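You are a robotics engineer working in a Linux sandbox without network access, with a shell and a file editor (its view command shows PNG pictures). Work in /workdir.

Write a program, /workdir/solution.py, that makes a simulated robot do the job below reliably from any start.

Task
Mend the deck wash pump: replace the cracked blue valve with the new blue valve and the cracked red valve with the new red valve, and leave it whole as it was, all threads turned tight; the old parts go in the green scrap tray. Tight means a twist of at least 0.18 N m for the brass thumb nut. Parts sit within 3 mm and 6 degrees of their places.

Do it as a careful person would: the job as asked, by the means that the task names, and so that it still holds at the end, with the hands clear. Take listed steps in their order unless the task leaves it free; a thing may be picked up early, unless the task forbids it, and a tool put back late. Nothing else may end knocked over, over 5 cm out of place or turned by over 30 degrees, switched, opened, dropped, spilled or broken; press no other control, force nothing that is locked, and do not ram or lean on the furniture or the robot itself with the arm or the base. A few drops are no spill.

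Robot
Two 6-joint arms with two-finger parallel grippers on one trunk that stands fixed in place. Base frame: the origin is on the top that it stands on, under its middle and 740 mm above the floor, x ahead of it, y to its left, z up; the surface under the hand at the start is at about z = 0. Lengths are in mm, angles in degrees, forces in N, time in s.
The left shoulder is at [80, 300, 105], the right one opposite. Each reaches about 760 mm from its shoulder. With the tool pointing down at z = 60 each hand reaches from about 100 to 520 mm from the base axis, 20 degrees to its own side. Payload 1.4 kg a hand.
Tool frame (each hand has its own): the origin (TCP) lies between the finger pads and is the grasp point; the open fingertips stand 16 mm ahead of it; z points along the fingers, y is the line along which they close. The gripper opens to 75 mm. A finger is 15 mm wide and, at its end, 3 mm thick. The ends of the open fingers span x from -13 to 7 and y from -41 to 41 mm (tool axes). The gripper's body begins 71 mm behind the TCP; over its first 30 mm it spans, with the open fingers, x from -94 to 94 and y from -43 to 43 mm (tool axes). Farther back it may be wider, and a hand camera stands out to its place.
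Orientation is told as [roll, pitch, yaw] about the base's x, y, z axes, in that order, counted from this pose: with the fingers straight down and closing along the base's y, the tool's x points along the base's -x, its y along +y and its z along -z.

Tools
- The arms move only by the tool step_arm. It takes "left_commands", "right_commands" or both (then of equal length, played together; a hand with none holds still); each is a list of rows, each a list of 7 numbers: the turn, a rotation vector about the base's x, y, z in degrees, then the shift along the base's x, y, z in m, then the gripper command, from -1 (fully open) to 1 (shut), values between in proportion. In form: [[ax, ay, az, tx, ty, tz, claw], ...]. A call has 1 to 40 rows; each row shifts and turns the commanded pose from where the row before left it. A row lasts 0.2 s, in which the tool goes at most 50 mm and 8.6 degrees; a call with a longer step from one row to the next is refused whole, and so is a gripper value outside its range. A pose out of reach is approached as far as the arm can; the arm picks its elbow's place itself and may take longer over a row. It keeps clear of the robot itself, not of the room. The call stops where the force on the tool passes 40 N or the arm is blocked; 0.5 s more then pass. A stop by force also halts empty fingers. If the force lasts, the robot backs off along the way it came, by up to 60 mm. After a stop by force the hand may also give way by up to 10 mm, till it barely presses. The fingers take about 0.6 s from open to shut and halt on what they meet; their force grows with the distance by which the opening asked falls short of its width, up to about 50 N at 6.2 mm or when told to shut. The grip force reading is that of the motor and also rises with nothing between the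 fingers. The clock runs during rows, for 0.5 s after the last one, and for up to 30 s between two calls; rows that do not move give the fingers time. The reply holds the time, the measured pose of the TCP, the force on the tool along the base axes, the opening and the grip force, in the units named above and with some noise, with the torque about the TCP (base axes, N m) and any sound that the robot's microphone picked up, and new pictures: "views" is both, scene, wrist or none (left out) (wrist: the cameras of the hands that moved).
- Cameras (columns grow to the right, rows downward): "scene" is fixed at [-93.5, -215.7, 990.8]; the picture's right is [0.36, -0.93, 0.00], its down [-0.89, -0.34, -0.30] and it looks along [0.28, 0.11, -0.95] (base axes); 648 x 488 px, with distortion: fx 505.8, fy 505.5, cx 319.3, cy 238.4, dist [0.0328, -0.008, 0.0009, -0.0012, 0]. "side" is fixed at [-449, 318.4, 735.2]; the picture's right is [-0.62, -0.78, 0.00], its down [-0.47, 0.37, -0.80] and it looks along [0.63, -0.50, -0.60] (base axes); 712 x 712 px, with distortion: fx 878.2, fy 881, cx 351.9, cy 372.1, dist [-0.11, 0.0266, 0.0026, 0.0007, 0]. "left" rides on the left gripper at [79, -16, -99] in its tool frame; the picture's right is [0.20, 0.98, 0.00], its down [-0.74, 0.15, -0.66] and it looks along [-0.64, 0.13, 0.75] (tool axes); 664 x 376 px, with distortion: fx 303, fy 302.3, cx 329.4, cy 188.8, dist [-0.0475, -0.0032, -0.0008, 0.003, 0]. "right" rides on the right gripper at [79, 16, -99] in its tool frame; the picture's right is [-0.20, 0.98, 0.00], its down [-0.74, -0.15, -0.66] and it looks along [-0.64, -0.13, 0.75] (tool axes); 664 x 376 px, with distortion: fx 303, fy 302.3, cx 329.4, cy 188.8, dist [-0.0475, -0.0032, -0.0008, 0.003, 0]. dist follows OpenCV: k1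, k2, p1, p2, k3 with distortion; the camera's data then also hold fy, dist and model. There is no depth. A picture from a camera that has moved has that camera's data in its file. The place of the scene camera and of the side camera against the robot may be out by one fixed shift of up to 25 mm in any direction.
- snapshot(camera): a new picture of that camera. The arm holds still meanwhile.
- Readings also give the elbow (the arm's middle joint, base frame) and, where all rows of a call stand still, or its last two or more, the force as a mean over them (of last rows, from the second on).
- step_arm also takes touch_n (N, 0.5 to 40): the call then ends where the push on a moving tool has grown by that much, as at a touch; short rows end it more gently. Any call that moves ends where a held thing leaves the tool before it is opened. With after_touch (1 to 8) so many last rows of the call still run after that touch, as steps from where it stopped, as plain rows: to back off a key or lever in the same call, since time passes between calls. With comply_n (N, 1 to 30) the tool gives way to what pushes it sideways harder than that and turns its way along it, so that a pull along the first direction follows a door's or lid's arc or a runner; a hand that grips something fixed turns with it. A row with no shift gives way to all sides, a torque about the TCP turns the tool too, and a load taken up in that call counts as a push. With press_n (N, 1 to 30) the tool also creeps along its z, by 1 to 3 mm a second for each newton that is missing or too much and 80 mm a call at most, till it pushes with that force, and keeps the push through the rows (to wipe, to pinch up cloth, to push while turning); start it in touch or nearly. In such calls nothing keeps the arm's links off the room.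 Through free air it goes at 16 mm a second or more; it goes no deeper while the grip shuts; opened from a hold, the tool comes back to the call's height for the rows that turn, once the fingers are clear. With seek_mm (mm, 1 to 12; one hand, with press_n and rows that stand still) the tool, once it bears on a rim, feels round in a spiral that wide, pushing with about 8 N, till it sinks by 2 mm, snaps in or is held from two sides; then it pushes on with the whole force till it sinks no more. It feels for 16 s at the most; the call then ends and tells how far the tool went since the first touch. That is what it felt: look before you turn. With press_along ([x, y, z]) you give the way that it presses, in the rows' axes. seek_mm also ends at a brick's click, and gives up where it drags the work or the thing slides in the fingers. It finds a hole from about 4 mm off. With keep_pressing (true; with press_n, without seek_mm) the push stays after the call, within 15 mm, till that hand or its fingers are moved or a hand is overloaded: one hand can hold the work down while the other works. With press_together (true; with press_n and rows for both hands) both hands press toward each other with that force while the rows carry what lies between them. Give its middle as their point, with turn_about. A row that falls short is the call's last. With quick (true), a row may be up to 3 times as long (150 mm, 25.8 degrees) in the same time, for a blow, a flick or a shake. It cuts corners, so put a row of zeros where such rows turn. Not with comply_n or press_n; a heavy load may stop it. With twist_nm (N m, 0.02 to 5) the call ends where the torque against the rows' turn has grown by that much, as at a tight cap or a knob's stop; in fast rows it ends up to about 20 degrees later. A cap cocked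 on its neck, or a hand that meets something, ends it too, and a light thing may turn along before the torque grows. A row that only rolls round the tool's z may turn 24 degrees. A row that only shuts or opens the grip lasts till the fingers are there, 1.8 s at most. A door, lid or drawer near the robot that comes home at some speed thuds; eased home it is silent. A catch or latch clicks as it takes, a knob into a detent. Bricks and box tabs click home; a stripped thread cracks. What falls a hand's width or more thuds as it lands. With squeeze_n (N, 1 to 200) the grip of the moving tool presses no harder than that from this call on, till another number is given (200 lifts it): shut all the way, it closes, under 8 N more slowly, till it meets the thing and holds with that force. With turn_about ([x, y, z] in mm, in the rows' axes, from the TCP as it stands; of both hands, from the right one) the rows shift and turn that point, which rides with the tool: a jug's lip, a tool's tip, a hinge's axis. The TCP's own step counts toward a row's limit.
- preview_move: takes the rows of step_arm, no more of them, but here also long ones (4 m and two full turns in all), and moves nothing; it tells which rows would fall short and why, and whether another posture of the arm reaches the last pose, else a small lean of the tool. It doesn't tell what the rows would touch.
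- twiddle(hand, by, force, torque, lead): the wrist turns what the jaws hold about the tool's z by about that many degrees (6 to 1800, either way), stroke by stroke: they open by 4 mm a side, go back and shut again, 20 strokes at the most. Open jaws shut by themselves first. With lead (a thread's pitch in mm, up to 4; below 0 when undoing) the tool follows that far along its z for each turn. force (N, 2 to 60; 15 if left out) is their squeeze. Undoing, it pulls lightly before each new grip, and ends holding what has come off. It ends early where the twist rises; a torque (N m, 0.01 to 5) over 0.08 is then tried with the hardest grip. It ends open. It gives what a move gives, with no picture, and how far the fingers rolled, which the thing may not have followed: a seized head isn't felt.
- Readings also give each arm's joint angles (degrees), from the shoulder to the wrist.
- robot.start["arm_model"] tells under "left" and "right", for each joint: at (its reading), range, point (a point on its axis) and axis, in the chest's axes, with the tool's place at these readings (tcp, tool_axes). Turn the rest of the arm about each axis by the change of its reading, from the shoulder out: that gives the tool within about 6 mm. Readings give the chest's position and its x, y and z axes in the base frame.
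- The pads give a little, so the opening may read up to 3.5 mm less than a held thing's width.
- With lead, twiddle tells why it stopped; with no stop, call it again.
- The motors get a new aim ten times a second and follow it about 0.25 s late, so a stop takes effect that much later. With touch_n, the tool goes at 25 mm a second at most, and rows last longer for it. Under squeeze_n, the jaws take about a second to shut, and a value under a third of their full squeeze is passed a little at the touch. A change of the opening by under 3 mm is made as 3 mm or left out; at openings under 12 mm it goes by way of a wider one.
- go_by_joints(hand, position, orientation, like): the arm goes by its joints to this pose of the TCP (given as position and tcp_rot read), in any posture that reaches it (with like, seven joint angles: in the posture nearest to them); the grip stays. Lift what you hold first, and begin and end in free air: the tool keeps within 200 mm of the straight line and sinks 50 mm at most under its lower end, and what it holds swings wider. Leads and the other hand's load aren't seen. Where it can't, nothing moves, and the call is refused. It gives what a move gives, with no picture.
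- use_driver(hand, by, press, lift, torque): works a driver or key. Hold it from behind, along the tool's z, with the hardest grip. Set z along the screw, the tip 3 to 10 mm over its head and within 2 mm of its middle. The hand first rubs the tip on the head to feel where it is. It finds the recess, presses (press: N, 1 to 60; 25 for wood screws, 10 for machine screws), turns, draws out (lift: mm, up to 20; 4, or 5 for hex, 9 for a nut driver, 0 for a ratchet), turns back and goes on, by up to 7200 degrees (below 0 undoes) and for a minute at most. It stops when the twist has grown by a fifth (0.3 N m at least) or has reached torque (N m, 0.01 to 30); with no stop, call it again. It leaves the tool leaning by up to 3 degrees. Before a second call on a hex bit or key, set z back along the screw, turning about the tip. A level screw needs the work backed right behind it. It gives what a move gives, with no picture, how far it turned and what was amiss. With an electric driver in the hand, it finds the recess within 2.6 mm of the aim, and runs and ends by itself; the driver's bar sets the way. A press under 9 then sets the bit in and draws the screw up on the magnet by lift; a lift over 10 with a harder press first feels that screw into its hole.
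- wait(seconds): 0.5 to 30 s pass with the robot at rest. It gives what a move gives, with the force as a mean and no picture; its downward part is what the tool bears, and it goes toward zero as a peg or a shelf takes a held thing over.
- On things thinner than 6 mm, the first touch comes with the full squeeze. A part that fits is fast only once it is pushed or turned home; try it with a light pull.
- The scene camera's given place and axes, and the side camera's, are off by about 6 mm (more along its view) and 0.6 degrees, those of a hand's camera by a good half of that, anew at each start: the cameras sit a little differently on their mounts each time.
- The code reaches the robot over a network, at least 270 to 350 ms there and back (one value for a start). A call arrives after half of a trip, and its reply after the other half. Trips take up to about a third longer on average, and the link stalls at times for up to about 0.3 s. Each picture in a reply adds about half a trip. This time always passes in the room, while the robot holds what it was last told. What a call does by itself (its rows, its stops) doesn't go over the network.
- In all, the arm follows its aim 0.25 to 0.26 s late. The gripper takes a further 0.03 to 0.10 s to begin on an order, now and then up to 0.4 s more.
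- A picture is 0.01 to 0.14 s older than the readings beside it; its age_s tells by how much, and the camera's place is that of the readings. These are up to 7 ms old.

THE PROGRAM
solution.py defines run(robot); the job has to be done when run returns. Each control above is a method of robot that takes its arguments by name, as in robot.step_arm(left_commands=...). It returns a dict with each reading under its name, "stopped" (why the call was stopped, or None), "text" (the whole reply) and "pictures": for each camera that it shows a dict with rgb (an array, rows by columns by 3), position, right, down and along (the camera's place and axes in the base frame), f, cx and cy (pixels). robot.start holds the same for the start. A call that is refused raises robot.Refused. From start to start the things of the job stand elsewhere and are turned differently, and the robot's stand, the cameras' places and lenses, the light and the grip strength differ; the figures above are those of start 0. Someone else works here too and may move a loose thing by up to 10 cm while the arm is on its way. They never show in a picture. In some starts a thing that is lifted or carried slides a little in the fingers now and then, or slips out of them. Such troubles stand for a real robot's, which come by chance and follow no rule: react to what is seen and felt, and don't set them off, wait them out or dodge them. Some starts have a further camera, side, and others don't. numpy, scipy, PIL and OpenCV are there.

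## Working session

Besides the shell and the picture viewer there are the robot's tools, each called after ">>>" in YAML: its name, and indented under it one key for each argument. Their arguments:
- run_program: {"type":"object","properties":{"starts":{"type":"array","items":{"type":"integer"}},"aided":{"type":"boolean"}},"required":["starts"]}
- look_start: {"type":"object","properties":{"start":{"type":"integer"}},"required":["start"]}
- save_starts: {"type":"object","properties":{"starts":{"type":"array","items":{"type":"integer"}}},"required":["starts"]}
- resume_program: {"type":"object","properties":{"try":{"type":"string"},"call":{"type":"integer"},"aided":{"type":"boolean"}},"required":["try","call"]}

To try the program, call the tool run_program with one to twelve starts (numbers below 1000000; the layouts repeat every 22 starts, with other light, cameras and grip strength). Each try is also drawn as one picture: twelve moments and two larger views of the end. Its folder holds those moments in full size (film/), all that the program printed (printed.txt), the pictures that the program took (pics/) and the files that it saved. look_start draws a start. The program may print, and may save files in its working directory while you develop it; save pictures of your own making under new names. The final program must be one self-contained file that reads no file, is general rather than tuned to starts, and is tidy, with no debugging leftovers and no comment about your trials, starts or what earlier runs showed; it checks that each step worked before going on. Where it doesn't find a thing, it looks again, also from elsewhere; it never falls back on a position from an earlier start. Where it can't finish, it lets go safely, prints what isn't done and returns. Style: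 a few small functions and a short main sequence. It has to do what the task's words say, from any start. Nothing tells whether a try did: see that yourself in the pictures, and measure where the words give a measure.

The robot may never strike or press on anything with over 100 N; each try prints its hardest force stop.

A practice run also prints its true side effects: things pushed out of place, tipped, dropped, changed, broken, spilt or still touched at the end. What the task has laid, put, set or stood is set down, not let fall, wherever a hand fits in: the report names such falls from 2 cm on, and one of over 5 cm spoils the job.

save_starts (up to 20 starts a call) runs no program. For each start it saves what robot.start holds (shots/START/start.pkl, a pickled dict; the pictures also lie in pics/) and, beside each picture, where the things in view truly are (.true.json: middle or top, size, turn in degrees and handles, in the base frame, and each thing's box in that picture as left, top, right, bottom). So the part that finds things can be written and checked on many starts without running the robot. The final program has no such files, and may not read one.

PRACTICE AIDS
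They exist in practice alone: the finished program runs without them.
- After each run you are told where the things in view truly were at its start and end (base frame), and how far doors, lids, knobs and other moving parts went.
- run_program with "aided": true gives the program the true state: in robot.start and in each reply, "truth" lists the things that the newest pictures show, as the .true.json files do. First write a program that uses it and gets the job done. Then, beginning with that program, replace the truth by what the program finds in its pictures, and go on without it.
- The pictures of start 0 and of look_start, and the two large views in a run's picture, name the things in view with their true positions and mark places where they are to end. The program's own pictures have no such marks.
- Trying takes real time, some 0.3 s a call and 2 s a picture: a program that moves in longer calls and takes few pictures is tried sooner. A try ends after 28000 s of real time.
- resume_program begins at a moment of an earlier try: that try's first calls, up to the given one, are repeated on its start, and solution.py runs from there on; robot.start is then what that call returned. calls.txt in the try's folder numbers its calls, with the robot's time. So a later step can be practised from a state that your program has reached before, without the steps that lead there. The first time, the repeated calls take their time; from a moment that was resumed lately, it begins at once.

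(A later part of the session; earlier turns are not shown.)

```bash
cd /workdir; cat dev/g_bench.py
```

```text
# ---------------------------------------------------------------- keeping track of the things

# A grip: the height of its middle on the thing, those of the fingertips and of the face under them over the ground,
# widths (mm) and force (N).
Grip = namedtuple("Grip", "middle tips ledge width opening squeeze")
# A kind: its distinct yaws, the tilts at which it can lie, the heights over its home at which it can rest,
# the height over its home at which it enters, and its grips when it stands and when it has toppled.
Kind = namedtuple("Kind", "shape bulk height yaws tilts perches entry grips", defaults=((), (), 0, ()))
NUT_KIND = Kind(NUT, NUT, NUT_HEIGHT, (0,), (45, 90, 180), (5.7,), 7,
                (Grip(10.6, 2.5, 0, 27, 42, 25), Grip(10.6, 2.5, 0, 27, 46, 25)))
VALVE_KIND = Kind(VALVE, VALVE, 25, (0, -15, 15, 30), (90, 110, 180), (0,), 10,
                  (Grip(20, 13.2, 9.6, 12.4, 21, 30), Grip(5.5, 2.5, 0, 24.4, 44, 25)))
HEAD_KIND = Kind(HEAD, HEAD, 40, range(-90, 90, 15), (), (0, 15, 29), 29, (Grip(33, 25, 22, 33, 52, 45),))
TRAY_KIND = Kind(TRAY, TRAY_WALLS, 25, range(-90, 90, 15))


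class Thing:
    """A loose thing, with its pose on what carries it: the pump, the tray, a hand, or the table (None)."""

    def __init__(self, name, kind, colour, carrier=None, home=None):
        self.__dict__.update(kind._asdict())
        self.name, self.colour, self.carrier, self.home = name, colour, carrier, home
        self.local = home if carrier else None
        self.last = self.grip = None
        self.tried = []

    @property
    def pose(self):
        if self.carrier is None:
            return self.local
        return None if self.carrier.pose is None else self.carrier.pose @ self.local

    @property
    def middle(self):
        return apply(self.pose, self.height / 2 * UP)

    @property
    def toppled(self):
        return tilt(self.pose) > 25

    @property
    def at_home(self):
        miss = (self.local - self.home)[:3, 3] if isinstance(self.carrier, Pump) else np.full(3, np.inf)
        return norm(miss[:2]) < 3 and abs(miss[2]) < 3.5

    def laid(self, angle):
        """Its pose when it rests on the ground at this tilt, with its middle over the origin."""
        pose = turn(y=angle) @ shift(z=-self.height / 2)
        return shift(z=-apply(pose, self.shape.skin)[:, 2].min() if angle else self.height / 2) @ pose

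    def put(self, pose, carrier=None):
        self.carrier, self.local = carrier, pose if carrier is None else inv(carrier.pose) @ pose

    def lose(self):
        self.last, self.carrier, self.local = self.pose, None, None
        return self.name


class Pump:
    name, bulk, carrier = "pump", OPEN_PUMP, None

    def __init__(self, calibration):
        self.calibration = calibration

    @property
    def pose(self):
        return self.calibration.pump()

    def doubt(self, millimetres):
        self.calibration.move_pump(self.pose, millimetres)


class Bench:
    """The robot and all that it knows of the things before it."""

    def __init__(self, robot):
        self.robot, self.reply = robot, dict(robot.start)
        chest = np.array(self.reply["chest position"])
        self.calibration = Calibration({s: Joints(self.reply["arm_model"][s], chest) for s in ("right", "left")})
        self.right, self.left = self.arms = Arm(self, "right"), Arm(self, "left")
        self.pump, self.tray = Pump(self.calibration), Thing("scrap tray", TRAY_KIND, "green")
        self.head = Thing("pump head", HEAD_KIND, "grey", self.pump, shift(z=BODY_TOP))
        self.nuts = [Thing("thumb nut", NUT_KIND, "brass", self.pump, shift(x, 0, HEAD_TOP)) for x in ENDS]
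        self.old = [Thing(f"cracked {colour} valve", VALVE_KIND, colour, self.pump, shift(x, 0, SEAT_FLOOR))
                    for colour, x in (("blue", -SEAT_X), ("red", SEAT_X))]
        self.new = [Thing(f"new {valve.colour} valve", VALVE_KIND, valve.colour, home=valve.home) for valve in self.old]
        self.leaflet = Thing("leaflet", Kind(LEAFLET, LEAFLET, 262, ()), "white")
        self.things = [self.leaflet, self.tray, self.head, *self.nuts, *self.old, *self.new]
        self.bare = np.zeros(len(TABLE), bool)

    def call(self, tool, **arguments):
        try:
            reply = getattr(self.robot, tool)(**arguments)
        except self.robot.Refused as refusal:
            for arm in self.arms:
                arm.goal = arm.told
            raise Trouble(f"the robot refused a call ({refusal})") from refusal
        self.reply.update(reply)
        return reply

    def known(self, *but):
        return [thing for thing in self.things if thing not in but and thing.pose is not None]

    def scenery(self, *but):
        """The solids and poses of all things whose place is known."""
        return [(thing.bulk, thing.pose) for thing in [self.pump] * (self.pump not in but) + self.known(*but)]

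    def shelves(self):
        """The level faces onto which a small thing can fall: their pose and half sizes, and whether it is the tray."""
        faces = [(self.pump, 8.6, (69, 52)), (self.pump, BODY_TOP, (74, 34)), (self.head, 22, (74, 28)), (self.tray, TRAY_FLOOR, (50, 40))]
        return [(thing.pose @ shift(z=z), half, thing is self.tray) for thing, z, half in faces if thing.pose is not None]

    def pump_as_it_stands(self):
        """The pump's shape, and the things that are part of it."""
        if not self.head.at_home:
            return OPEN_PUMP, []
        if all(nut.carrier is self.pump and nut.local[2, 3] < HEAD_TOP + 0.5 for nut in self.nuts):
            return WHOLE_PUMP, [self.head, *self.nuts, *self.old, *self.new]
        return CLOSED_PUMP, [self.head]


# ---------------------------------------------------------------- looking

def aim(arm, view):
    view.camera = arm.bench.calibration.camera(arm.side, arm.angles, view.told)
    view.blockers = [(fingers(round(arm.reading("grip_width"))), arm.pose), (POLE, np.eye(4))]
    return view


def snapshot(arm):
    return aim(arm, View(arm.bench.call("snapshot", camera=arm.side)["pictures"][arm.side]))


def sight_fingers(arm, view):
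    """Learn from the open fingers how the camera sits on the hand."""
    calibration, (shape, tool) = arm.bench.calibration, view.blockers.pop(0)
    fit = search(view, shape, [tool], spread(0.3, 0.3, 0.3, 3, 3, 3), 22, tries=1)
    if fit.share > 0.45:
        calibration.add(lambda values: inv(view.told @ from_twist(calibration.errors(arm.side, values)[9:])) @ arm.told,
                        inv(view.camera) @ fit.pose, inv(fit.information) + spread(0.2, 0.2, 0.2, 0.4, 0.2, 0.4))
    DEBUG(view, f"fingers {fit.share:.2f}")
    aim(arm, view)


def sight_pump(arm, view, wide=False):
    """The pump's fit in this picture, which also refines the calibration; None if it isn't seen."""
    def predict(values):
        return inv(calibration.camera(arm.side, arm.angles, view.told, values)) @ calibration.pump(values)

    bench, calibration = arm.bench, arm.bench.calibration
    shape, parts = bench.pump_as_it_stands()
    others, (covariance, play) = bench.scenery(bench.pump, *parts), calibration.expect(predict, arm.pose)
    if wide:
        fit = hunt(view, shape, bench.pump.pose, covariance, others)
    else:
        fit = search(view, shape, [bench.pump.pose], 2 * covariance + spread(0, 0, 0.3, 1, 1, 0), 12, others)
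    DEBUG(view, f"pump {arm.side} {fit.share:.2f} {fit.amount:.0f} {to_twist(inv(arm.pose) @ bench.pump.pose @ inv(fit.pose) @ arm.pose)}", (shape, fit.pose), *others)
    if fit.share < (0.4 if wide else 0.3) or fit.merit() < (14 if wide else 9):
        return None
    seen = inv(view.camera) @ fit.pose
    calibration.add(predict, seen, inv(fit.information + 1e-4 * np.eye(6)) + play)
    aim(arm, view)
    return view.camera @ seen


def see_pump(arm, view):
    """The pump's pose as seen in this picture; if it is not there, it is looked for anew."""
    seen = sight_pump(arm, view)
    if seen is None:
        arm.rise(25)
        arm.bench.pump.doubt(35)
        calibrate(arm, 2)
        raise Trouble("the pump is not where it was")
    return seen


def fit_thing(view, thing, guesses, freedom, doubt, others):
    """The thing's fit within about so many millimetres of the guesses; None unless its edges and its colour agree."""
    def agreement(fit):
        return view.overlap(thing.shape, fit.pose, thing.colour, others)

    radius = int(doubt * view.lens[0, 0] / norm(guesses[0][:3, 3] - view.camera[:3, 3])) + 2
    fit = search(view, thing.shape, guesses, freedom, radius, others, tries=min(len(guesses), 24), upright=True,
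                 judge=lambda fit: np.sqrt(fit.merit()) * agreement(fit) ** 2)
    overlap = agreement(fit)
    DEBUG(view, f"{thing.name} {fit.share:.2f} {fit.amount:.0f} col {overlap:.2f} t{tilt(fit.pose):.0f} d {(fit.pose - guesses[0])[:3, 3]}", (thing.shape, fit.pose), *others, thing=thing, pose=fit.pose)
    good = np.all(np.greater((fit.share, fit.amount, overlap), (0.33, 25, 0.65) if thing.shape is HEAD else (0.18, 6, 0.45)))
    fit.share *= overlap
    return fit if good else None


def on_level(thing, doubt):
    """The freedom of a thing that rests on a level face."""
    return spread(0.02, 0.02, 8, doubt, doubt, 2 if thing.shape is HEAD else 0.02)


def sight(arm, view, thing):
    """Whether the thing is seen about where it was thought to stand; its pose is brought up to date."""
    doubt = 4 if thing.carrier is arm.bench.pump else 10
    guesses = [thing.pose @ turn(z=yaw) for yaw in (thing.yaws if thing.shape is VALVE else [0])]
    fit = fit_thing(view, thing, guesses, on_level(thing, doubt), doubt, arm.bench.scenery(thing))
    if fit:
        thing.put(fit.pose, thing.carrier)
    return fit is not None


def sight_load(arm, view):
    """Bring up to date how the load lies between the fingers, where it may have slid down."""
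    thing = arm.load
    freedom = spread(2, 2, 3, 2, 2, 3) if thing.shape is HEAD else spread(0.02, 0.02, 0.02, 0.1, 0.1, 3)
    fit = fit_thing(view, thing, [thing.pose], freedom, 4, arm.bench.scenery(thing))
    if fit:
        thing.put(fit.pose, arm)


def candidates(bench, view, thing):
    """Where the thing may be, going by this picture: what would carry it, guesses at its pose, and their doubt."""
    others = bench.scenery(thing)
    rests = [[turn(z=yaw) for yaw in thing.yaws]]
    if thing.last is not None:
        rests += [[turn(z=yaw) @ thing.laid(angle) for yaw in (range(0, 360, 20) if angle < 180 else [0])] for angle in thing.tilts]
        yield bench.pump, [bench.pump.pose @ thing.home @ shift(z=z) @ turn(z=yaw) for z in thing.perches
                           for yaw in (thing.yaws if thing.shape is VALVE else [0])] if thing.perches else [], 2
    if thing.shape is HEAD:
        offsets = itertools.product(range(-80, 81, 40), repeat=2)
        yield None, [shift(*thing.last[:2, 3] + offset) @ turn(z=yaw_of(thing.last)) @ pose for offset in offsets for pose in rests[0]], 25
        return
    size = np.ptp(thing.shape.skin[:, :2], axis=0).prod()
    for shelf, half, in_tray in [(np.eye(4), None, False)] + bench.shelves() * (thing is not bench.tray):
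        for place, area in view.blobs(thing.colour, shelf[2, 3] + thing.height / 2):
            near = norm(TABLE[:, :2] - place[:2], axis=1) < np.sqrt(size) + 15
            on_it = bench.bare[near].sum() > 0.2 * near.sum() if half is None else np.all(np.abs(apply(inv(shelf), place)[:2]) < half)
            if 0.15 * size < area < 3 * size and on_it and view.sees(place[None], others, 3)[0]:
                for poses in rests:
                    yield bench.tray if in_tray else None, shift(*place[:2], shelf[2, 3]) @ poses, np.sqrt(size) / 4


def discover(arm, view, thing):
    """Whether the thing is seen anywhere in this picture, and for the most part."""
    bench, found = arm.bench, []
    for carrier, guesses, doubt in candidates(bench, view, thing):
        fit = len(guesses) and fit_thing(view, thing, guesses, on_level(thing, min(2 * doubt, 10)), doubt, bench.scenery(thing))
        if fit and view.sees(apply(fit.pose, thing.shape.skin)).mean() > 0.7:
            middle = apply(fit.pose, thing.height / 2 * UP)
            if all(norm(other.middle - middle) > 15 for other in bench.known(thing) if other.shape is thing.shape):
                as_before = thing.last is not None and abs(tilt(fit.pose) - tilt(thing.last)) < 10
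                found.append((fit.share + 0.03 * (carrier is bench.pump) + 0.03 * as_before, fit.pose, carrier))
    if found:
        thing.put(*max(found, key=lambda entry: entry[0])[1:])
    return bool(found)


def look_at(arm, thing, view):
    """See that the thing still stands where it did, or where it has gone."""
    if thing.carrier is arm.bench.pump:
        see_pump(arm, view)
    doubtful = thing.last is not None and thing.tilts and thing.carrier is not arm.bench.pump
    if doubtful:
        thing.last = thing.pose
    if doubtful and discover(arm, view, thing) or not (doubtful and thing.toppled) and sight(arm, view, thing):
        return
    thing.lose()
    if not discover(arm, view, thing):
        raise Trouble(f"the {thing.name} is not where it was")


def scan(arm, weights):
    """Pictures of the table, each from where the most of its weighted places that are still unseen show."""
    if not arm.load:
        arm.grip(OPEN)
    view = snapshot(arm)
    mount, (hand, _), scenery = inv(arm.pose) @ view.camera, view.blockers[0], arm.bench.scenery(arm.load) + [(POLE, np.eye(4))]
    postures = np.array([arm.TUCKED + (bearing, *stretch, 0, roll) for bearing in range(-90, 151, 20)
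                         for stretch in ((0, 0, 0), (18, -14, 0)) for roll in (-95, -50, 0, 50, 95)])
    postures = postures[arm.gaps(postures).min(1) > 15]
    shown = []
    for tool in arm.joints.bent(postures, arm.errors):
        view.camera, view.blockers = tool @ mount, []
        near = (weights > 0) & (norm(TABLE - view.camera[:3, 3], axis=1) < 400) & view.sees(TABLE, border=30)
        near[near] = view.sees(TABLE[near], [(hand, tool), *scenery], 5)
        shown.append(near)
    shown, weights = np.array(shown), weights.copy()
    for _ in range(10):
        best = np.argmax(shown @ weights - 1e-3 * norm(postures - arm.angles, axis=1))
        if arm.travel(postures[best]):
            view = snapshot(arm)
            note_bare_table(arm.bench, view)
            yield view
            weights[shown[best]] *= 0.2
        shown[best] = False


def note_bare_table(bench, view):
    """Mark which places show nothing but the table's own colour."""
    seen = view.sees(TABLE, bench.scenery(), 3) & (norm(TABLE - view.camera[:3, 3], axis=1) < 430)
    if seen.sum() > 100:
        bench.bare[seen] = view.sample(view.table_mask(TABLE[seen]), TABLE[seen])
        DEBUG(view, "bare", marks=(TABLE[seen], bench.bare[seen]))


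def locate(arm, *things):
    """Look over the table until the place of each of these things is known."""
    missing = [thing for thing in things if thing.pose is None]
    if missing:
        near = (arm.bench.pump.pose if missing[0].last is None else missing[0].last)[:3, 3] * (1, 1, 0)
        for view in scan(arm, np.exp(-norm(TABLE - near, axis=1) / 110) * (norm(TABLE - arm.joints.foot, axis=1) < 400)):
            missing = [thing for thing in missing if not discover(arm, view, thing)]
            if not missing:
                return
        raise OutOfReach(f"the {missing[0].name} is nowhere to be seen")


def free_spots(arm, thing):
    """Some places in easy reach with bare table all round them; small things leave those by the pump to the head."""
    bench, foot, radius = arm.bench, arm.joints.foot, 92 if thing.shape is HEAD else 55
    reach = norm(TABLE - foot, axis=1)
    costs = 2 * np.abs(reach - 240) + (norm(TABLE - bench.pump.pose[:3, 3], axis=1) if thing.shape is HEAD else np.abs(TABLE - foot)[:, 1])
    spots = [TABLE[k] for k in np.argsort(costs) if 170 < reach[k] < 340 and TABLE[k, 0] > 100 and abs(TABLE[k, 1]) < 345]
    views, free = scan(arm, ((reach > 100) & (reach < 370) & (TABLE[:, 0] > 90)) * 1.0), []
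    taken = np.any([np.min(shape.gaps(apply(inv(pose), TABLE[:, None] + UP * 10)), 0) < 10 for shape, pose in bench.scenery(thing)], 0)
    while True:
        for spot in spots:
            disc = norm(TABLE - spot, axis=1) < radius
            if bench.bare[disc].mean() > 0.95 and not taken[disc].any() and all(norm(spot - other) > 25 for other in free):
                free.append(spot)
        if free:
            return free[:6]
        if next(views, None) is None:
            raise Trouble("there is no free place on the table")


def get_bearings(first):
    """Find the pump and the leaflet from afar, then learn from close by how each arm and its camera are truly set."""
    bench = first.bench
    for outward in (0, 60, 30):
        for arm in bench.arms:
            arm.tuck(outward)
        cameras = [camera for camera in ("scene", "side") if camera in bench.robot.start["pictures"]]
        views = [View(bench.call("snapshot", camera=camera)["pictures"][camera]) for camera in cameras]
        fit, view = max(zip(map(find_pump, views), views), key=lambda pair: pair[0].merit())
        if fit.share > 0.3:
            break
    else:
        raise Trouble("the pump is nowhere to be seen")
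    bench.calibration.move_pump(fit.pose, 18)
    bench.leaflet.put(find_leaflet(view))
    for arm in (first.other, first):
        calibrate(arm, 3)
        arm.tuck()
    bench.leaflet.put(shift(*(bench.pump.pose - fit.pose)[:2, 3]) @ bench.leaflet.pose)
    log("leaflet", to_twist(bench.leaflet.pose))


def calibrate(arm, wanted):
    """Look at the pump from several sides, until it has been made out in so many pictures."""
    sightings = 0
    for back, height, roll in [(40, 205, 0), (15, 195, -45), (25, 195, 45)] * 3:
        middle = arm.bench.pump.pose[:3, 3]
        yaw = arm.bearing(middle) + roll
        outward = turn(z=yaw)[:3, 0]
        if arm.travel(arm.solve([arm.eased(pointing_down(middle - back * outward + height * UP, yaw), 4)])[0]):
            view = snapshot(arm)
            if arm.opening == OPEN:
                sight_fingers(arm, view)
            sightings += sight_pump(arm, view, wide=sightings < 2) is not None
        if sightings == wanted:
            return
    raise Trouble(f"the {arm.side} hand's camera does not make out the pump")
```

```bash
cd /workdir; cat dev/h_job.py; cat dev/dbg.py dev/head.py dev/top.py dev/build.py dev/digest.sh
```

```text
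# ---------------------------------------------------------------- picking up and putting down

YAWS, LEANS, SIDE_LEANS = np.arange(0, 360, 15), (0, 12, 24, 35, 45, -12, -24, -34), (0, -8, 8)
FLEX = 1.5  # mm by which the readings go on past a touch


def ground_of(thing):
    return apply(thing.pose, thing.shape.skin)[:, 2].min() if thing.toppled else thing.pose[2, 3]


def tip_height(thing):
    """How high over the ground the fingertips are to stand when they shut on the thing."""
    return max(thing.grip.tips, apply(thing.pose, thing.grip.middle * UP)[2] - 10.5 - ground_of(thing))


def grasps(thing):
    """Tool poses round the resting thing, and how unwelcome each is."""
    pose, grip = thing.pose, thing.grip
    place, lying = apply(pose, grip.middle * UP), 25 < tilt(pose) < 155
    tips, poses, costs = ground_of(thing) + tip_height(thing), [], []
    for lean, side in itertools.product(LEANS, (0,) if thing.shape is HEAD else SIDE_LEANS):
        hand = TOOL_DOWN @ turn(y=-lean) @ turn(x=side) @ shift(1.7 * (thing.shape is not NUT) + lean / 20, 0, 8 - FINGER_END)
        lowest = apply(hand, [(x, 0, FINGER_END) for x in FINGER[0][1:3]])[:, 2].min() - abs(side) * grip.opening / 145
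        hand[2, 3] += tips - lowest
        for yaw in (0, 180, -10, 10, 170, 190) if lying else YAWS:
            poses.append(shift(*place[:2]) @ turn(z=yaw_of(pose) + yaw) @ hand)
            if thing.toppled:
                cost = 20 + 20 * pose[:3, 2] @ poses[-1][:3, 2] + abs(lean) / 20 + (abs(wrap(yaw, 180)) / 3 if lying else -abs(lean) / 6)
            else:
                cost = (lean / 13) ** 2 + {VALVE: abs(wrap(yaw, 60)) / 10, NUT: 12 * bool(lean or side), HEAD: 0}[thing.shape]
            costs.append(cost + (side / 5) ** 2)
    return np.array(poses), np.array(costs)


def headroom(thing, pose):
    """How high the thing has to be lifted from this pose to be clear of what stands round it."""
    return 30 if pose[2, 3] < 50 else {NUT: 15, VALVE: 30, HEAD: 45}[thing.shape]


def yaws_in_place(thing):
    return YAWS if thing.shape is VALVE else np.array([0])


def awkwardness(arm, thing, holds, target):
    """How awkward each hold (a tool pose in the thing's frame, at all yaws in turn) is at the target."""
    costs = arm.rate(target @ holds, headroom(thing, target), thing.grip.opening, thing)[0]
    return costs if thing.shape is HEAD else costs.reshape(-1, len(YAWS)).min(1).repeat(len(YAWS))


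def pick(arm, thing, target=None):
    """Take the thing up, with a grasp that also serves at the target; a small thing's level is felt first."""
    def goal(height):
        return shift(*thing.middle - middle + height * UP) @ goals[index]

    thing.grip, planned, middle = thing.grips[int(thing.toppled)], thing.pose, thing.middle
    goals, costs = grasps(thing)
    costs += sum(3 * likeness(tried, goals) for tried in thing.tried)
    if target is not None and not thing.toppled:
        costs += np.minimum(awkwardness(arm, thing, inv(planned) @ goals, target), 30 if thing.shape is HEAD else 12)
    feel = 0 if thing.shape is HEAD or thing.carrier is arm.bench.pump else tip_height(thing) - thing.grip.ledge
    arm.opening = thing.grip.opening
    index, lift = arm.approach(shift(z=-feel) @ goals, costs, headroom(thing, planned), thing.grip.opening, thing)
    for height in (min(lift - feel, 75), 20):
        arm.settle(goal(height), 1.2)
        if arm.strained:
            raise Trouble(f"the hand met something over the {thing.name}")
        look_at(arm, thing, snapshot(arm))
        if norm(thing.middle - middle) > 20 or norm((thing.pose - planned)[:3, 2]) > 0.5:
            raise Trouble(f"the {thing.name} is not where it was")
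    if not arm.previewed(arm.solve([goal(10), goal(-feel)])):
        raise Trouble(f"the {thing.name} is too near the robot for this grasp")
    thing.tried.append(goal(0))
    arm.settle(goal(18), 0.8)
    touched = arm.lower(goal(-feel - 7 if feel else 0))
    level = (arm.pose - goal(-feel))[2, 3] + FLEX
    log("level", touched, level, to_twist(inv(goal(0)) @ arm.pose))
    if touched and level > 9 or feel and not touched:
        raise Trouble(f"the fingers do not feel the {thing.lose()} where it seems to be")
    if feel:
        thing.put(shift(z=level) @ thing.pose, thing.carrier)
        arm.move(goal(1), step=5)
    see_closely(arm, thing)
    arm.rebase()
    arm.move(goal(0), step=2, touch_n=8)
    log("grasp miss", to_twist(inv(goal(0)) @ arm.pose), "lean", np.degrees(np.arcsin(-goal(0)[2, :2])).round(), "lift", lift)
    close_on(arm, thing)
    arm.rise(lift - feel)


def see_closely(arm, thing):
    view = snapshot(arm)
    if thing.carrier is arm.bench.pump:
        see_pump(arm, view)
    if not sight(arm, view, thing):
        raise Trouble(f"the {thing.name} is not between the fingers")


def close_on(arm, thing):
    """Shut the fingers on the thing, which comes to lie square and midway between them."""
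    if abs(arm.grip(0, squeeze_n=thing.grip.squeeze) - thing.grip.width) > 3:
        arm.grip(thing.grip.opening)
        raise Trouble(f"the fingers missed the {thing.lose()}")
    thing.put(thing.pose, arm)
    thing.tried.clear()
    middle = apply(thing.local, thing.grip.middle * UP)
    if thing.shape is not HEAD:
        thing.local = shift(*middle) @ turn(y=heading(thing.local[[2, 0], 2])) @ shift(z=-thing.grip.middle)
    thing.local[1, 3] -= middle[1]


def bring(arm, targets, costs):
    """Carry the load to above the best of these poses; that pose and the height above it."""
    thing = arm.load
    sight_load(arm, snapshot(arm))
    index, lift = arm.approach(np.array(targets) @ inv(thing.local), costs, headroom(thing, targets[0]), thing.grip.opening, thing)
    return targets[index], lift


def let_go(arm, rest, carrier, lift):
    """Open the fingers on a load that rests about at this pose, and see that it stays there."""
    thing = arm.load
    thing.put(rest, carrier)
    arm.grip(thing.grip.opening)
    arm.rise(min(lift, 24))
    try:
        look_at(arm, thing, snapshot(arm))
    finally:
        arm.rise(lift - 24)


def set_down(arm, places, carrier=None, tilts=None):
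    """Put the load down at the best of these places, at the least of these tilts that the hand can manage."""
    thing = arm.load
    tilts = tilts or [min((0, *thing.tilts), key=lambda angle: abs(angle - tilt(thing.pose)))]
    rests = [laid for laid in map(thing.laid, {sign * angle for angle in tilts for sign in (-1, 1)}) if tilt(laid @ inv(thing.local)) > 130]
    target, lift = bring(arm, [shift(*place) @ turn(z=yaw) @ laid for laid in rests for place in places for yaw in YAWS],
                         [tilt(laid) / 3 + rank / 4 for laid in rests for rank in range(len(places)) for _ in YAWS])
    arm.settle(shift(z=30) @ target @ inv(thing.local), 2)
    view = snapshot(arm)
    sight_load(arm, view)
    if carrier:
        before = carrier.middle
        look_at(arm, carrier, view)
        if norm(carrier.middle - before) > 12:
            raise Trouble(f"the {carrier.name} is not where it was")
        target = shift(*carrier.middle - before) @ target
    arm.lower(shift(z=-8) @ target @ inv(thing.local))
    log("set down", thing.name, (thing.pose - target)[:3, 3], "tilt", tilt(target))
    if thing.pose[2, 3] > target[2, 3] + 9:
        arm.rise(lift)
        arm.bench.bare[norm(TABLE - target[:3, 3], axis=1) < 30] = False
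        raise Trouble(f"the {thing.name} met something on its way down")
    let_go(arm, shift(*(thing.pose - target)[:2, 3]) @ target, carrier, lift)


def fetch(arm, thing, target=None):
    """Get the thing into the hand with a hold that serves at the target; to that end it may be stood elsewhere first."""
    def serves():
        if thing.shape is NUT:
            return tilt(thing.local) > 174
        return awkwardness(arm, thing, np.array([turn(z=yaw) for yaw in yaws_in_place(thing)]) @ inv(thing.local), target).min() < np.inf

    for _ in range(6):
        locate(arm, thing)
        if arm.load is thing and not thing.toppled and serves():
            return
        if arm.load is thing:
            set_down(arm, free_spots(arm, thing), tilts=range(0, 181, 10))
        else:
            pick(arm, thing, target)
    raise Trouble(f"the {thing.name} will not stand up")


def line_up(arm, local, height):
    """Hold the load at this height over a pose on the pump, as seen in one picture of both; the tool's pose down there."""
    thing = arm.load
    for attempt in range(4):
        view = snapshot(arm)
        seen = see_pump(arm, view)
        sight_load(arm, view)
        miss = to_twist(inv(seen @ local @ shift(z=height)) @ thing.pose)
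        log("line up", thing.name, miss)
        if attempt == 3 or norm(miss[3:5]) + abs(miss[2]) * (thing.shape is HEAD) < 0.8 and abs(miss[5]) < 2.5:
            return seen @ local @ inv(thing.local)
        arm.settle(arm.eased(seen @ local @ shift(z=height) @ inv(thing.local)), 0.6)


def fit_in(arm):
    """Put the load into its place on the pump."""
    thing, pump = arm.load, arm.bench.pump
    yaws = yaws_in_place(thing)
    target, lift = bring(arm, [pump.pose @ thing.home @ turn(z=yaw) for yaw in yaws], 3.0 * (yaws % 60 > 0))
    local = inv(pump.pose) @ target
    arm.settle(target @ shift(z=thing.entry + 12) @ inv(thing.local), 2)
    for attempt in range(3):
        level = line_up(arm, local, thing.entry + 4)[2, 3]
        arm.lower(shift(z=level - arm.pose[2, 3] - 4) @ arm.pose)
        log("fit in", thing.name, to_twist(inv(pump.pose @ local) @ thing.pose))
        if arm.pose[2, 3] > level + 4:
            arm.send(arm.still(3), press_n=8, seek_mm=4, press_along=[0, 0, -1])
            arm.goal = arm.told
            log("sought", thing.name, to_twist(inv(pump.pose @ local) @ thing.pose))
        if arm.pose[2, 3] < level + 4:
            let_go(arm, pump.pose @ local, pump, lift)
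            log("fitted", thing.name, to_twist(inv(thing.home) @ thing.local))
            if thing.at_home:
                return
            break
        arm.rise(level + thing.entry + 4 - arm.pose[2, 3])
    raise Trouble(f"the {thing.name} does not go into its place")


# ---------------------------------------------------------------- the nuts

SWEEP, PITCH, NUT_GRIP = 120, 1.0, NUT_KIND.grips[0]
LEAD = PITCH * 2 * SWEEP / 360


def over_stud(arm, nut, height, roll):
    """The tool round the nut's stud, set for a nut that stands so high over its home."""
    place = apply(arm.bench.pump.pose @ nut.home, (NUT_GRIP.tips + FINGER_END + height) * UP)
    return arm.eased(pointing_down(place, arm.bearing(place) + roll))


def stroke(arm, nut, heights, rolls, step=22):
    """Rows that roll the tool round the stud."""
    shares = np.linspace(0, 1, int(abs(rolls[1] - rolls[0]) / step) + 2)[1:]
    poses = [over_stud(arm, nut, np.interp(t, (0, 1), heights), np.interp(t, (0, 1), rolls)) for t in shares]
    return arm.rows(arm.solve(poses), turning=24)


def wind_back(arm, nut, height, roll):
    """Open the fingers and roll back for the next stroke."""
    rows = arm.rows(arm.solve([over_stud(arm, nut, height, -roll)])) + arm.still()
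    arm.opening = 36
    arm.send(rows + arm.still() + stroke(arm, nut, (height, height), (-roll, roll)) + arm.still())
    arm.goal[2, 3] = arm.told[2, 3]
    arm.rebase(0.3)
    arm.opening = 0


def comes_off(arm, nut, height, roll):
    """Whether the gripped nut follows a light pull."""
    for pull, limit in ((3.5, -3.5), (6.5, -5)):
        arm.move(over_stud(arm, nut, height + pull, roll), step=1.8)
        if arm.reading("ft_force")[2] < limit:
            return False
    return True


def reach_stud(arm, nut, height, roll):
    """Bring the open fingers down round a nut that is on its stud."""
    arm.opening, nut.grip = NUT_GRIP.opening, NUT_GRIP
    if not arm.travel(arm.solve([over_stud(arm, nut, height + 24, roll)])[0]):
        raise Trouble(f"the {arm.side} hand finds no way to the nut")
    for above in (24, 14):
        arm.settle(over_stud(arm, nut, height + above, roll), 1.5)
        see_pump(arm, snapshot(arm))
    arm.settle(over_stud(arm, nut, height, roll))


def unscrew(arm, nut):
    """Turn the nut off its stud and hold it above."""
    height = (nut.local - nut.home)[2, 3]
    reach_stud(arm, nut, height + 0.5, -SWEEP)
    arm.bench.pump.doubt(2)
    arm.opening = 0
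    for _ in range(16):
        arm.send(arm.still() + stroke(arm, nut, (height + 0.5, height + 0.5 + LEAD), (-SWEEP, SWEEP)) + arm.still(), squeeze_n=NUT_GRIP.squeeze)
        if abs(arm.reading("grip_width") - NUT_GRIP.width) > 4:
            raise Trouble(f"the fingers missed the {nut.lose()}")
        height = min(height + LEAD, 7)
        nut.local = nut.home @ shift(z=height)
        if height > 5 and comes_off(arm, nut, height + 0.5, SWEEP):
            nut.put(nut.pose @ shift(z=6), arm)
            arm.rise(16)
            return
        wind_back(arm, nut, height + 0.5, -SWEEP)
    raise Trouble("the nut does not come off")


def start_thread(arm, nut):
    """Set the held nut on its stud and turn it until a light pull no longer lifts it."""
    pump = arm.bench.pump
    if not arm.travel(arm.solve([over_stud(arm, nut, nut.entry + 18, SWEEP)])[0]):
        raise Trouble(f"the {arm.side} hand finds no way to the stud")
    arm.settle(over_stud(arm, nut, nut.entry + 10, SWEEP), 2)
    local = nut.home @ turn(z=yaw_of(inv(pump.pose) @ nut.pose))
    level = line_up(arm, local, nut.entry + 3)[2, 3]
    arm.lower(shift(z=level - arm.pose[2, 3] + nut.entry - 6) @ arm.pose, 4)
    height = (arm.pose - over_stud(arm, nut, 0, SWEEP))[2, 3]
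    log("on stud", to_twist(inv(pump.pose @ local) @ nut.pose), height)
    for count in range(3):
        arm.send(stroke(arm, nut, (height - 0.5, height - 0.5 - LEAD), (SWEEP, -SWEEP)) + arm.still())
        log("first stroke", (arm.pose - over_stud(arm, nut, height, -SWEEP))[2, 3])
        if not comes_off(arm, nut, height - LEAD, -SWEEP):
            nut.put(pump.pose @ nut.home @ shift(z=5), pump)
            return height - LEAD
        arm.send(stroke(arm, nut, (height + 5, height + 5), (-SWEEP, SWEEP)) + arm.still())
        arm.move(over_stud(arm, nut, height - 1, SWEEP), step=1.5)
    raise Trouble("the nut does not take the thread")


def run_down(arm, nut, height):
    """Turn the nut down its stud until it bears on the head."""
    for count in range(14):
        wind_back(arm, nut, height, SWEEP)
        low = max(height - LEAD, 0)
        if arm.send(arm.still() + stroke(arm, nut, (height, low), (SWEEP, -SWEEP)) + arm.still(), squeeze_n=NUT_GRIP.squeeze, twist_nm=0.12):
            nut.local = nut.home
            return
        height = low
    raise Trouble("the nut does not draw tight")


def tighten(arm, nut):
    """Turn the nut on in small steps until the wrist bears a good deal more than the twist that is asked for."""
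    for attempt in range(4):
        arm.grip(36)
        arm.rebase()
        roll = wrap(heading(-arm.pose[:, 0]) - arm.bearing(nut.pose[:, 3]))
        arm.send(stroke(arm, nut, (0.5, 0.5), (roll, 30)) + arm.still())
        arm.settle(over_stud(arm, nut, 0.5, 30))
        arm.grip(0, squeeze_n=45)
        arm.send(arm.still(3))
        for roll in range(24, -40, -6):
            arm.move(over_stud(arm, nut, 0.5, roll))
            if arm.reading("wrist_torque")[2] > 0.33:
                arm.grip(NUT_GRIP.opening)
                arm.rise(26)
                return
    raise Trouble("the nut does not draw tight")


# ---------------------------------------------------------------- the job

def park(arm, thing):
    """Take a nut or the head off the pump and stand it on a free place."""
    locate(arm, thing)
    spots = free_spots(arm, thing)
    if thing.shape is NUT and thing.carrier is arm.bench.pump:
        unscrew(arm, thing)
    if arm.load is not thing:
        pick(arm, thing)
    set_down(arm, spots)


def scrap(arm, valve):
    tray = arm.bench.tray
    locate(arm, tray)
    locate(arm, valve)
    places = apply(tray.pose, [(x, 0, TRAY_FLOOR) for x in (-23, 23)])
    if valve.carrier not in (tray, arm):
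        pick(arm, valve)
    if valve.carrier is arm:
        set_down(arm, places, tray)
    if valve.carrier is not tray:
        raise Trouble(f"the {valve.name} is not in the tray")


def check_scrap(arm, *valves):
    """Look afresh where the tray and the valves are, and put back any that is not in it."""
    for thing in (*valves, arm.bench.tray):
        if thing.pose is not None and thing is not arm.load:
            thing.lose()
    for valve in valves:
        scrap(arm, valve)


def mount(arm, thing):
    locate(arm, thing)
    if not thing.at_home:
        fetch(arm, thing, arm.bench.pump.pose @ thing.home)
        fit_in(arm)


def fasten(arm, nut):
    locate(arm, nut)
    if nut.carrier is arm.bench.pump:
        height = (nut.local - nut.home)[2, 3]
        reach_stud(arm, nut, height, -SWEEP)
    else:
        fetch(arm, nut)
        height = start_thread(arm, nut)
    arm.bench.pump.doubt(2)
    run_down(arm, nut, height)
    tighten(arm, nut)
    look_at(arm, nut, snapshot(arm))
    log("nut", to_twist(inv(nut.home) @ nut.local))
    if not nut.at_home:
        raise Trouble("the nut is not down on the head")


def persist(step, arm, *things):
    """Do a step; if it goes wrong, take it up again from where things then stand."""
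    outward = 0
    for attempts_left in range(9, -1, -1):
        try:
            arm.other.tuck(outward)
            return step(arm, *things)
        except Trouble as trouble:
            log("TROUBLE", trouble)
            if not attempts_left:
                raise
            arm.back_off()
            if isinstance(trouble, OutOfReach):
                withdraw(arm)
                arm, outward = arm.other, 75


def withdraw(arm):
    """Stand any load down, on a free place or else right where it is, and draw the hand back."""
    with contextlib.suppress(Trouble):
        if arm.load:
            set_down(arm, free_spots(arm, arm.load))
    with contextlib.suppress(Trouble):
        if arm.load:
            arm.lower(shift(z=-arm.load.pose[2, 3] - 8) @ arm.pose)
            arm.load.lose()
            arm.back_off()
        arm.tuck()


def plan(bench):
    """The steps of the job, each with the arm that is to try it first and the things that it concerns."""
    left, right, (left_nut, right_nut) = bench.left, bench.right, bench.nuts
    return [(get_bearings, right), (locate, right, bench.tray, *bench.new),
            (park, right, right_nut), (park, left, left_nut), (park, left, bench.head),
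            (scrap, right, bench.old[0]), (mount, right, bench.new[0]),
            (scrap, right, bench.old[1]), (mount, right, bench.new[1]),
            (mount, left, bench.head), (fasten, left, left_nut), (fasten, right, right_nut),
            (check_scrap, right, *bench.old)]


def run(robot):
    bench = Bench(robot)
    steps = plan(bench)
    try:
        while steps:
            persist(*steps[0])
            steps.pop(0)
        print("The pump is mended and the cracked valves are in the scrap tray.")
    except Trouble as trouble:
        print(f"Stopped, because {trouble}. Not done:")
        for step, _, *things in steps:
            print("-", step.__name__.replace("_", " "), ", ".join(thing.name for thing in things))
    for arm in bench.arms:
        withdraw(arm)
import sys; sys.path.insert(0,'/workdir/dev')
import lib,pickle,os,time,traceback
np.set_printoptions(precision=2,suppress=True,linewidth=200)
LOG=open('out.txt','w',buffering=1); NCALL=[0]; NPIC=[0]; T0=time.time(); TRUTH=[None]
def log(*a): print(*a,file=LOG)
class Rec:
    def __init__(s,robot): s.r=robot; s.start=robot.start; s.Refused=robot.Refused; s.f=open('log.pkl','wb'); s.put('start',{},robot.start)
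    def put(s,n,k,r): pickle.dump((n,k,r),s.f); s.f.flush()
    def __getattr__(s,n):
        def f(**k):
            r=getattr(s.r,n)(**k); s.put(n,k,r); NCALL[0]+=1
            if r.get('truth') and n=='snapshot': TRUTH[0]=r['truth']
            h=k.get('hand') or ('left' if 'left_commands' in k else 'right'); o={a:b for a,b in k.items() if 'commands' not in a and a!='hand'}
            if n=='preview_move':
                if 'short' in r['text']: log(f"  #{NCALL[0]} preview {len(k[h+'_commands'])}",r['text'][22:150])
            elif n!='snapshot' and h+'_position' in r: log(f"  #{NCALL[0]} {n[:4]} {h[0]} {len(k.get(h+'_commands',[]))} {o or ''} t{r['time_s']} p{r[h+'_position']} F{r[h+'_ft_force']} Mz {r[h+'_wrist_torque'][2]} w{r[h+'_grip_width']}",lib.extra(r).replace('the force on the tool changed by as much as was asked; the commanded pose now lies on the row\'s line, as far along as the tool got','TOUCH')[:330])
            return r
        return f
def DEBUG(view,text,*items,thing=None,pose=None,marks=None):
    if thing is not None and TRUTH[0]:
        c=apply(pose,(0,0,thing.height/2)); t=[t for t in TRUTH[0] if thing.name in t['name'] and 'centre' in t]
        if t: t=min(t,key=lambda t:norm(t['centre']-c)); text+=f" true {t['centre']} y{t['yaw']:.0f} t{t['tilt']} err {(c-t['centre']).round(1)}"
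    NPIC[0]+=1; log(f'[d{NPIC[0]:03d} #{NCALL[0]}]',text); os.makedirs('dbg',exist_ok=True); s=2
    im=cv2.resize((255*(view.rgb/255.)**.75).astype(np.uint8),None,fx=s,fy=s,interpolation=cv2.INTER_CUBIC)
    dot=lambda u,v,c,r=10: cv2.circle(im,(int(round(((u+.5)*s-.5)*16)),int(round(((v+.5)*s-.5)*16))),r,c,-1,cv2.LINE_AA,4)
    for k,(sh,po) in enumerate(items[:1]):
        for u,v in view.contour(sh,po,items[1:])[1]: dot(u,v,(0,255,0))
    if marks:
        for (u,v),ok in zip(view.project(marks[0]),marks[1]): dot(u,v,(0,200,0) if ok else (255,0,0),30)
    cv2.imwrite(f'dbg/d{NPIC[0]:03d}.jpg',im[...,::-1],[cv2.IMWRITE_JPEG_QUALITY,85])
def keep(b,k):
    C={id(None):None,id(b.pump):'pump',id(b.tray):'tray',id(b.left):'left',id(b.right):'right'}
    pickle.dump(dict(step=k,reply={a:v for a,v in b.reply.items() if a!='pictures'},call=NCALL[0],time=b.reply['time_s'],cal=(b.calibration.values,b.calibration.covariance),model=b.reply['arm_model'],arms=[(a.opening,a.goal) for a in b.arms],bare=b.bare,
        things=[(C[id(t.carrier)],t.local,t.last,t.grip and tuple(t.grip)) for t in b.things]),open(f'state{k}.pkl','wb')); log('KEEP',k,'at call',NCALL[0],'t',b.reply['time_s'],'real',round(time.time()-T0),'cpu',round(time.process_time()))
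def restore(path,robot):
    d=pickle.load(open(path,'rb')); robot.start={**d.get('reply',{}),**robot.start,'arm_model':d['model']}; b=Bench(robot); b.calibration.values,b.calibration.covariance=d['cal']; b.bare=d['bare']
    for a,(o,g) in zip(b.arms,d['arms']): a.opening,a.goal=o,g
    b.reply={**d.get('reply',{}),**b.reply}
    for t,(c,l,la,g) in zip(b.things,d['things']): t.carrier,t.local,t.last,t.grip=c and getattr(b,c),l,la,g and Grip(*g)
    return b,d['step']
def dev_run(robot,state=None,last=99,steps=None):
    robot=Rec(robot); b,first=restore(state,robot) if state else (Bench(robot),0)
    try:
        for k,s in list(enumerate((steps or plan)(b)))[first:last]:
            keep(b,k); log('STEP',k,s[0].__name__,s[-1].name if len(s)>2 else ''); persist(*s)
        keep(b,k+1); print('done')
    except Exception: log(traceback.format_exc()); print('FAILED step',k,traceback.format_exc()[-150:])
    if last==99:
        for arm in b.arms: withdraw(arm)
for f in('a_geo','b_model','c_view','d_find','e_cal','f_arm','g_bench','h_job','dbg'): exec(compile(open(f'/workdir/dev/{f}.py').read(),f,'exec'))
"""Mend the deck wash pump: nuts off, head off, both valves changed, head on, nuts tight.

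Things are found by fitting their known shapes to the edges in the hand cameras' pictures. Each sight
of the pump also refines the arms' calibration. Each step checks its result and is taken up again, from
where things then stand, if it has gone wrong.
"""

import re
out=open('/workdir/dev/top.py').read()
for i,f in enumerate(('a_geo','b_model','c_view','d_find','e_cal','f_arm','g_bench','h_job')):
    out+=open(f'/workdir/dev/{f}.py').read().strip('\n')+'\n\n\n'
out=re.sub(r'(?m)^ *(DEBUG|log)\(.*\n','',out).rstrip('\n')+'\n'
open('/workdir/final.py','w').write(out); compile(out,'final','exec'); print(out.count('\n'),'lines, longest',max(map(len,out.split('\n'))))
#!/bin/bash
# digest.sh RUN...: one compact line per event
for d in "$@"; do echo "== $d prev-fail $(grep -c preview $d/out.txt) lean-events $(grep -c 'leant' $d/out.txt)"; grep -E "^(TROUBLE|level|grasp miss|set down|STEP)" $d/out.txt | python3 -c "
import sys,re
o=[]
for l in sys.stdin:
    n=[float(x) for x in re.findall(r'-?\d+\.?\d*(?:e-?\d+)?',l)]
    if l.startswith('STEP'): o.append('|%d'%n[0])
    elif l.startswith('level'): o.append('L%s%.1f(%.1f,%.1f)'%('' if 'True' in l else '?',n[0],n[4],n[5]))
    elif l.startswith('grasp'): o.append('G%.1f,%.1f,%.1f<%d,%d>'%(*n[3:6],n[6],n[7]))
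    elif l.startswith('set'): o.append('S%.1f'%n[2])
    else: o.append('!'+l[12:70].strip().replace('the ','')+'!')
print(' '.join(o))"; done
```

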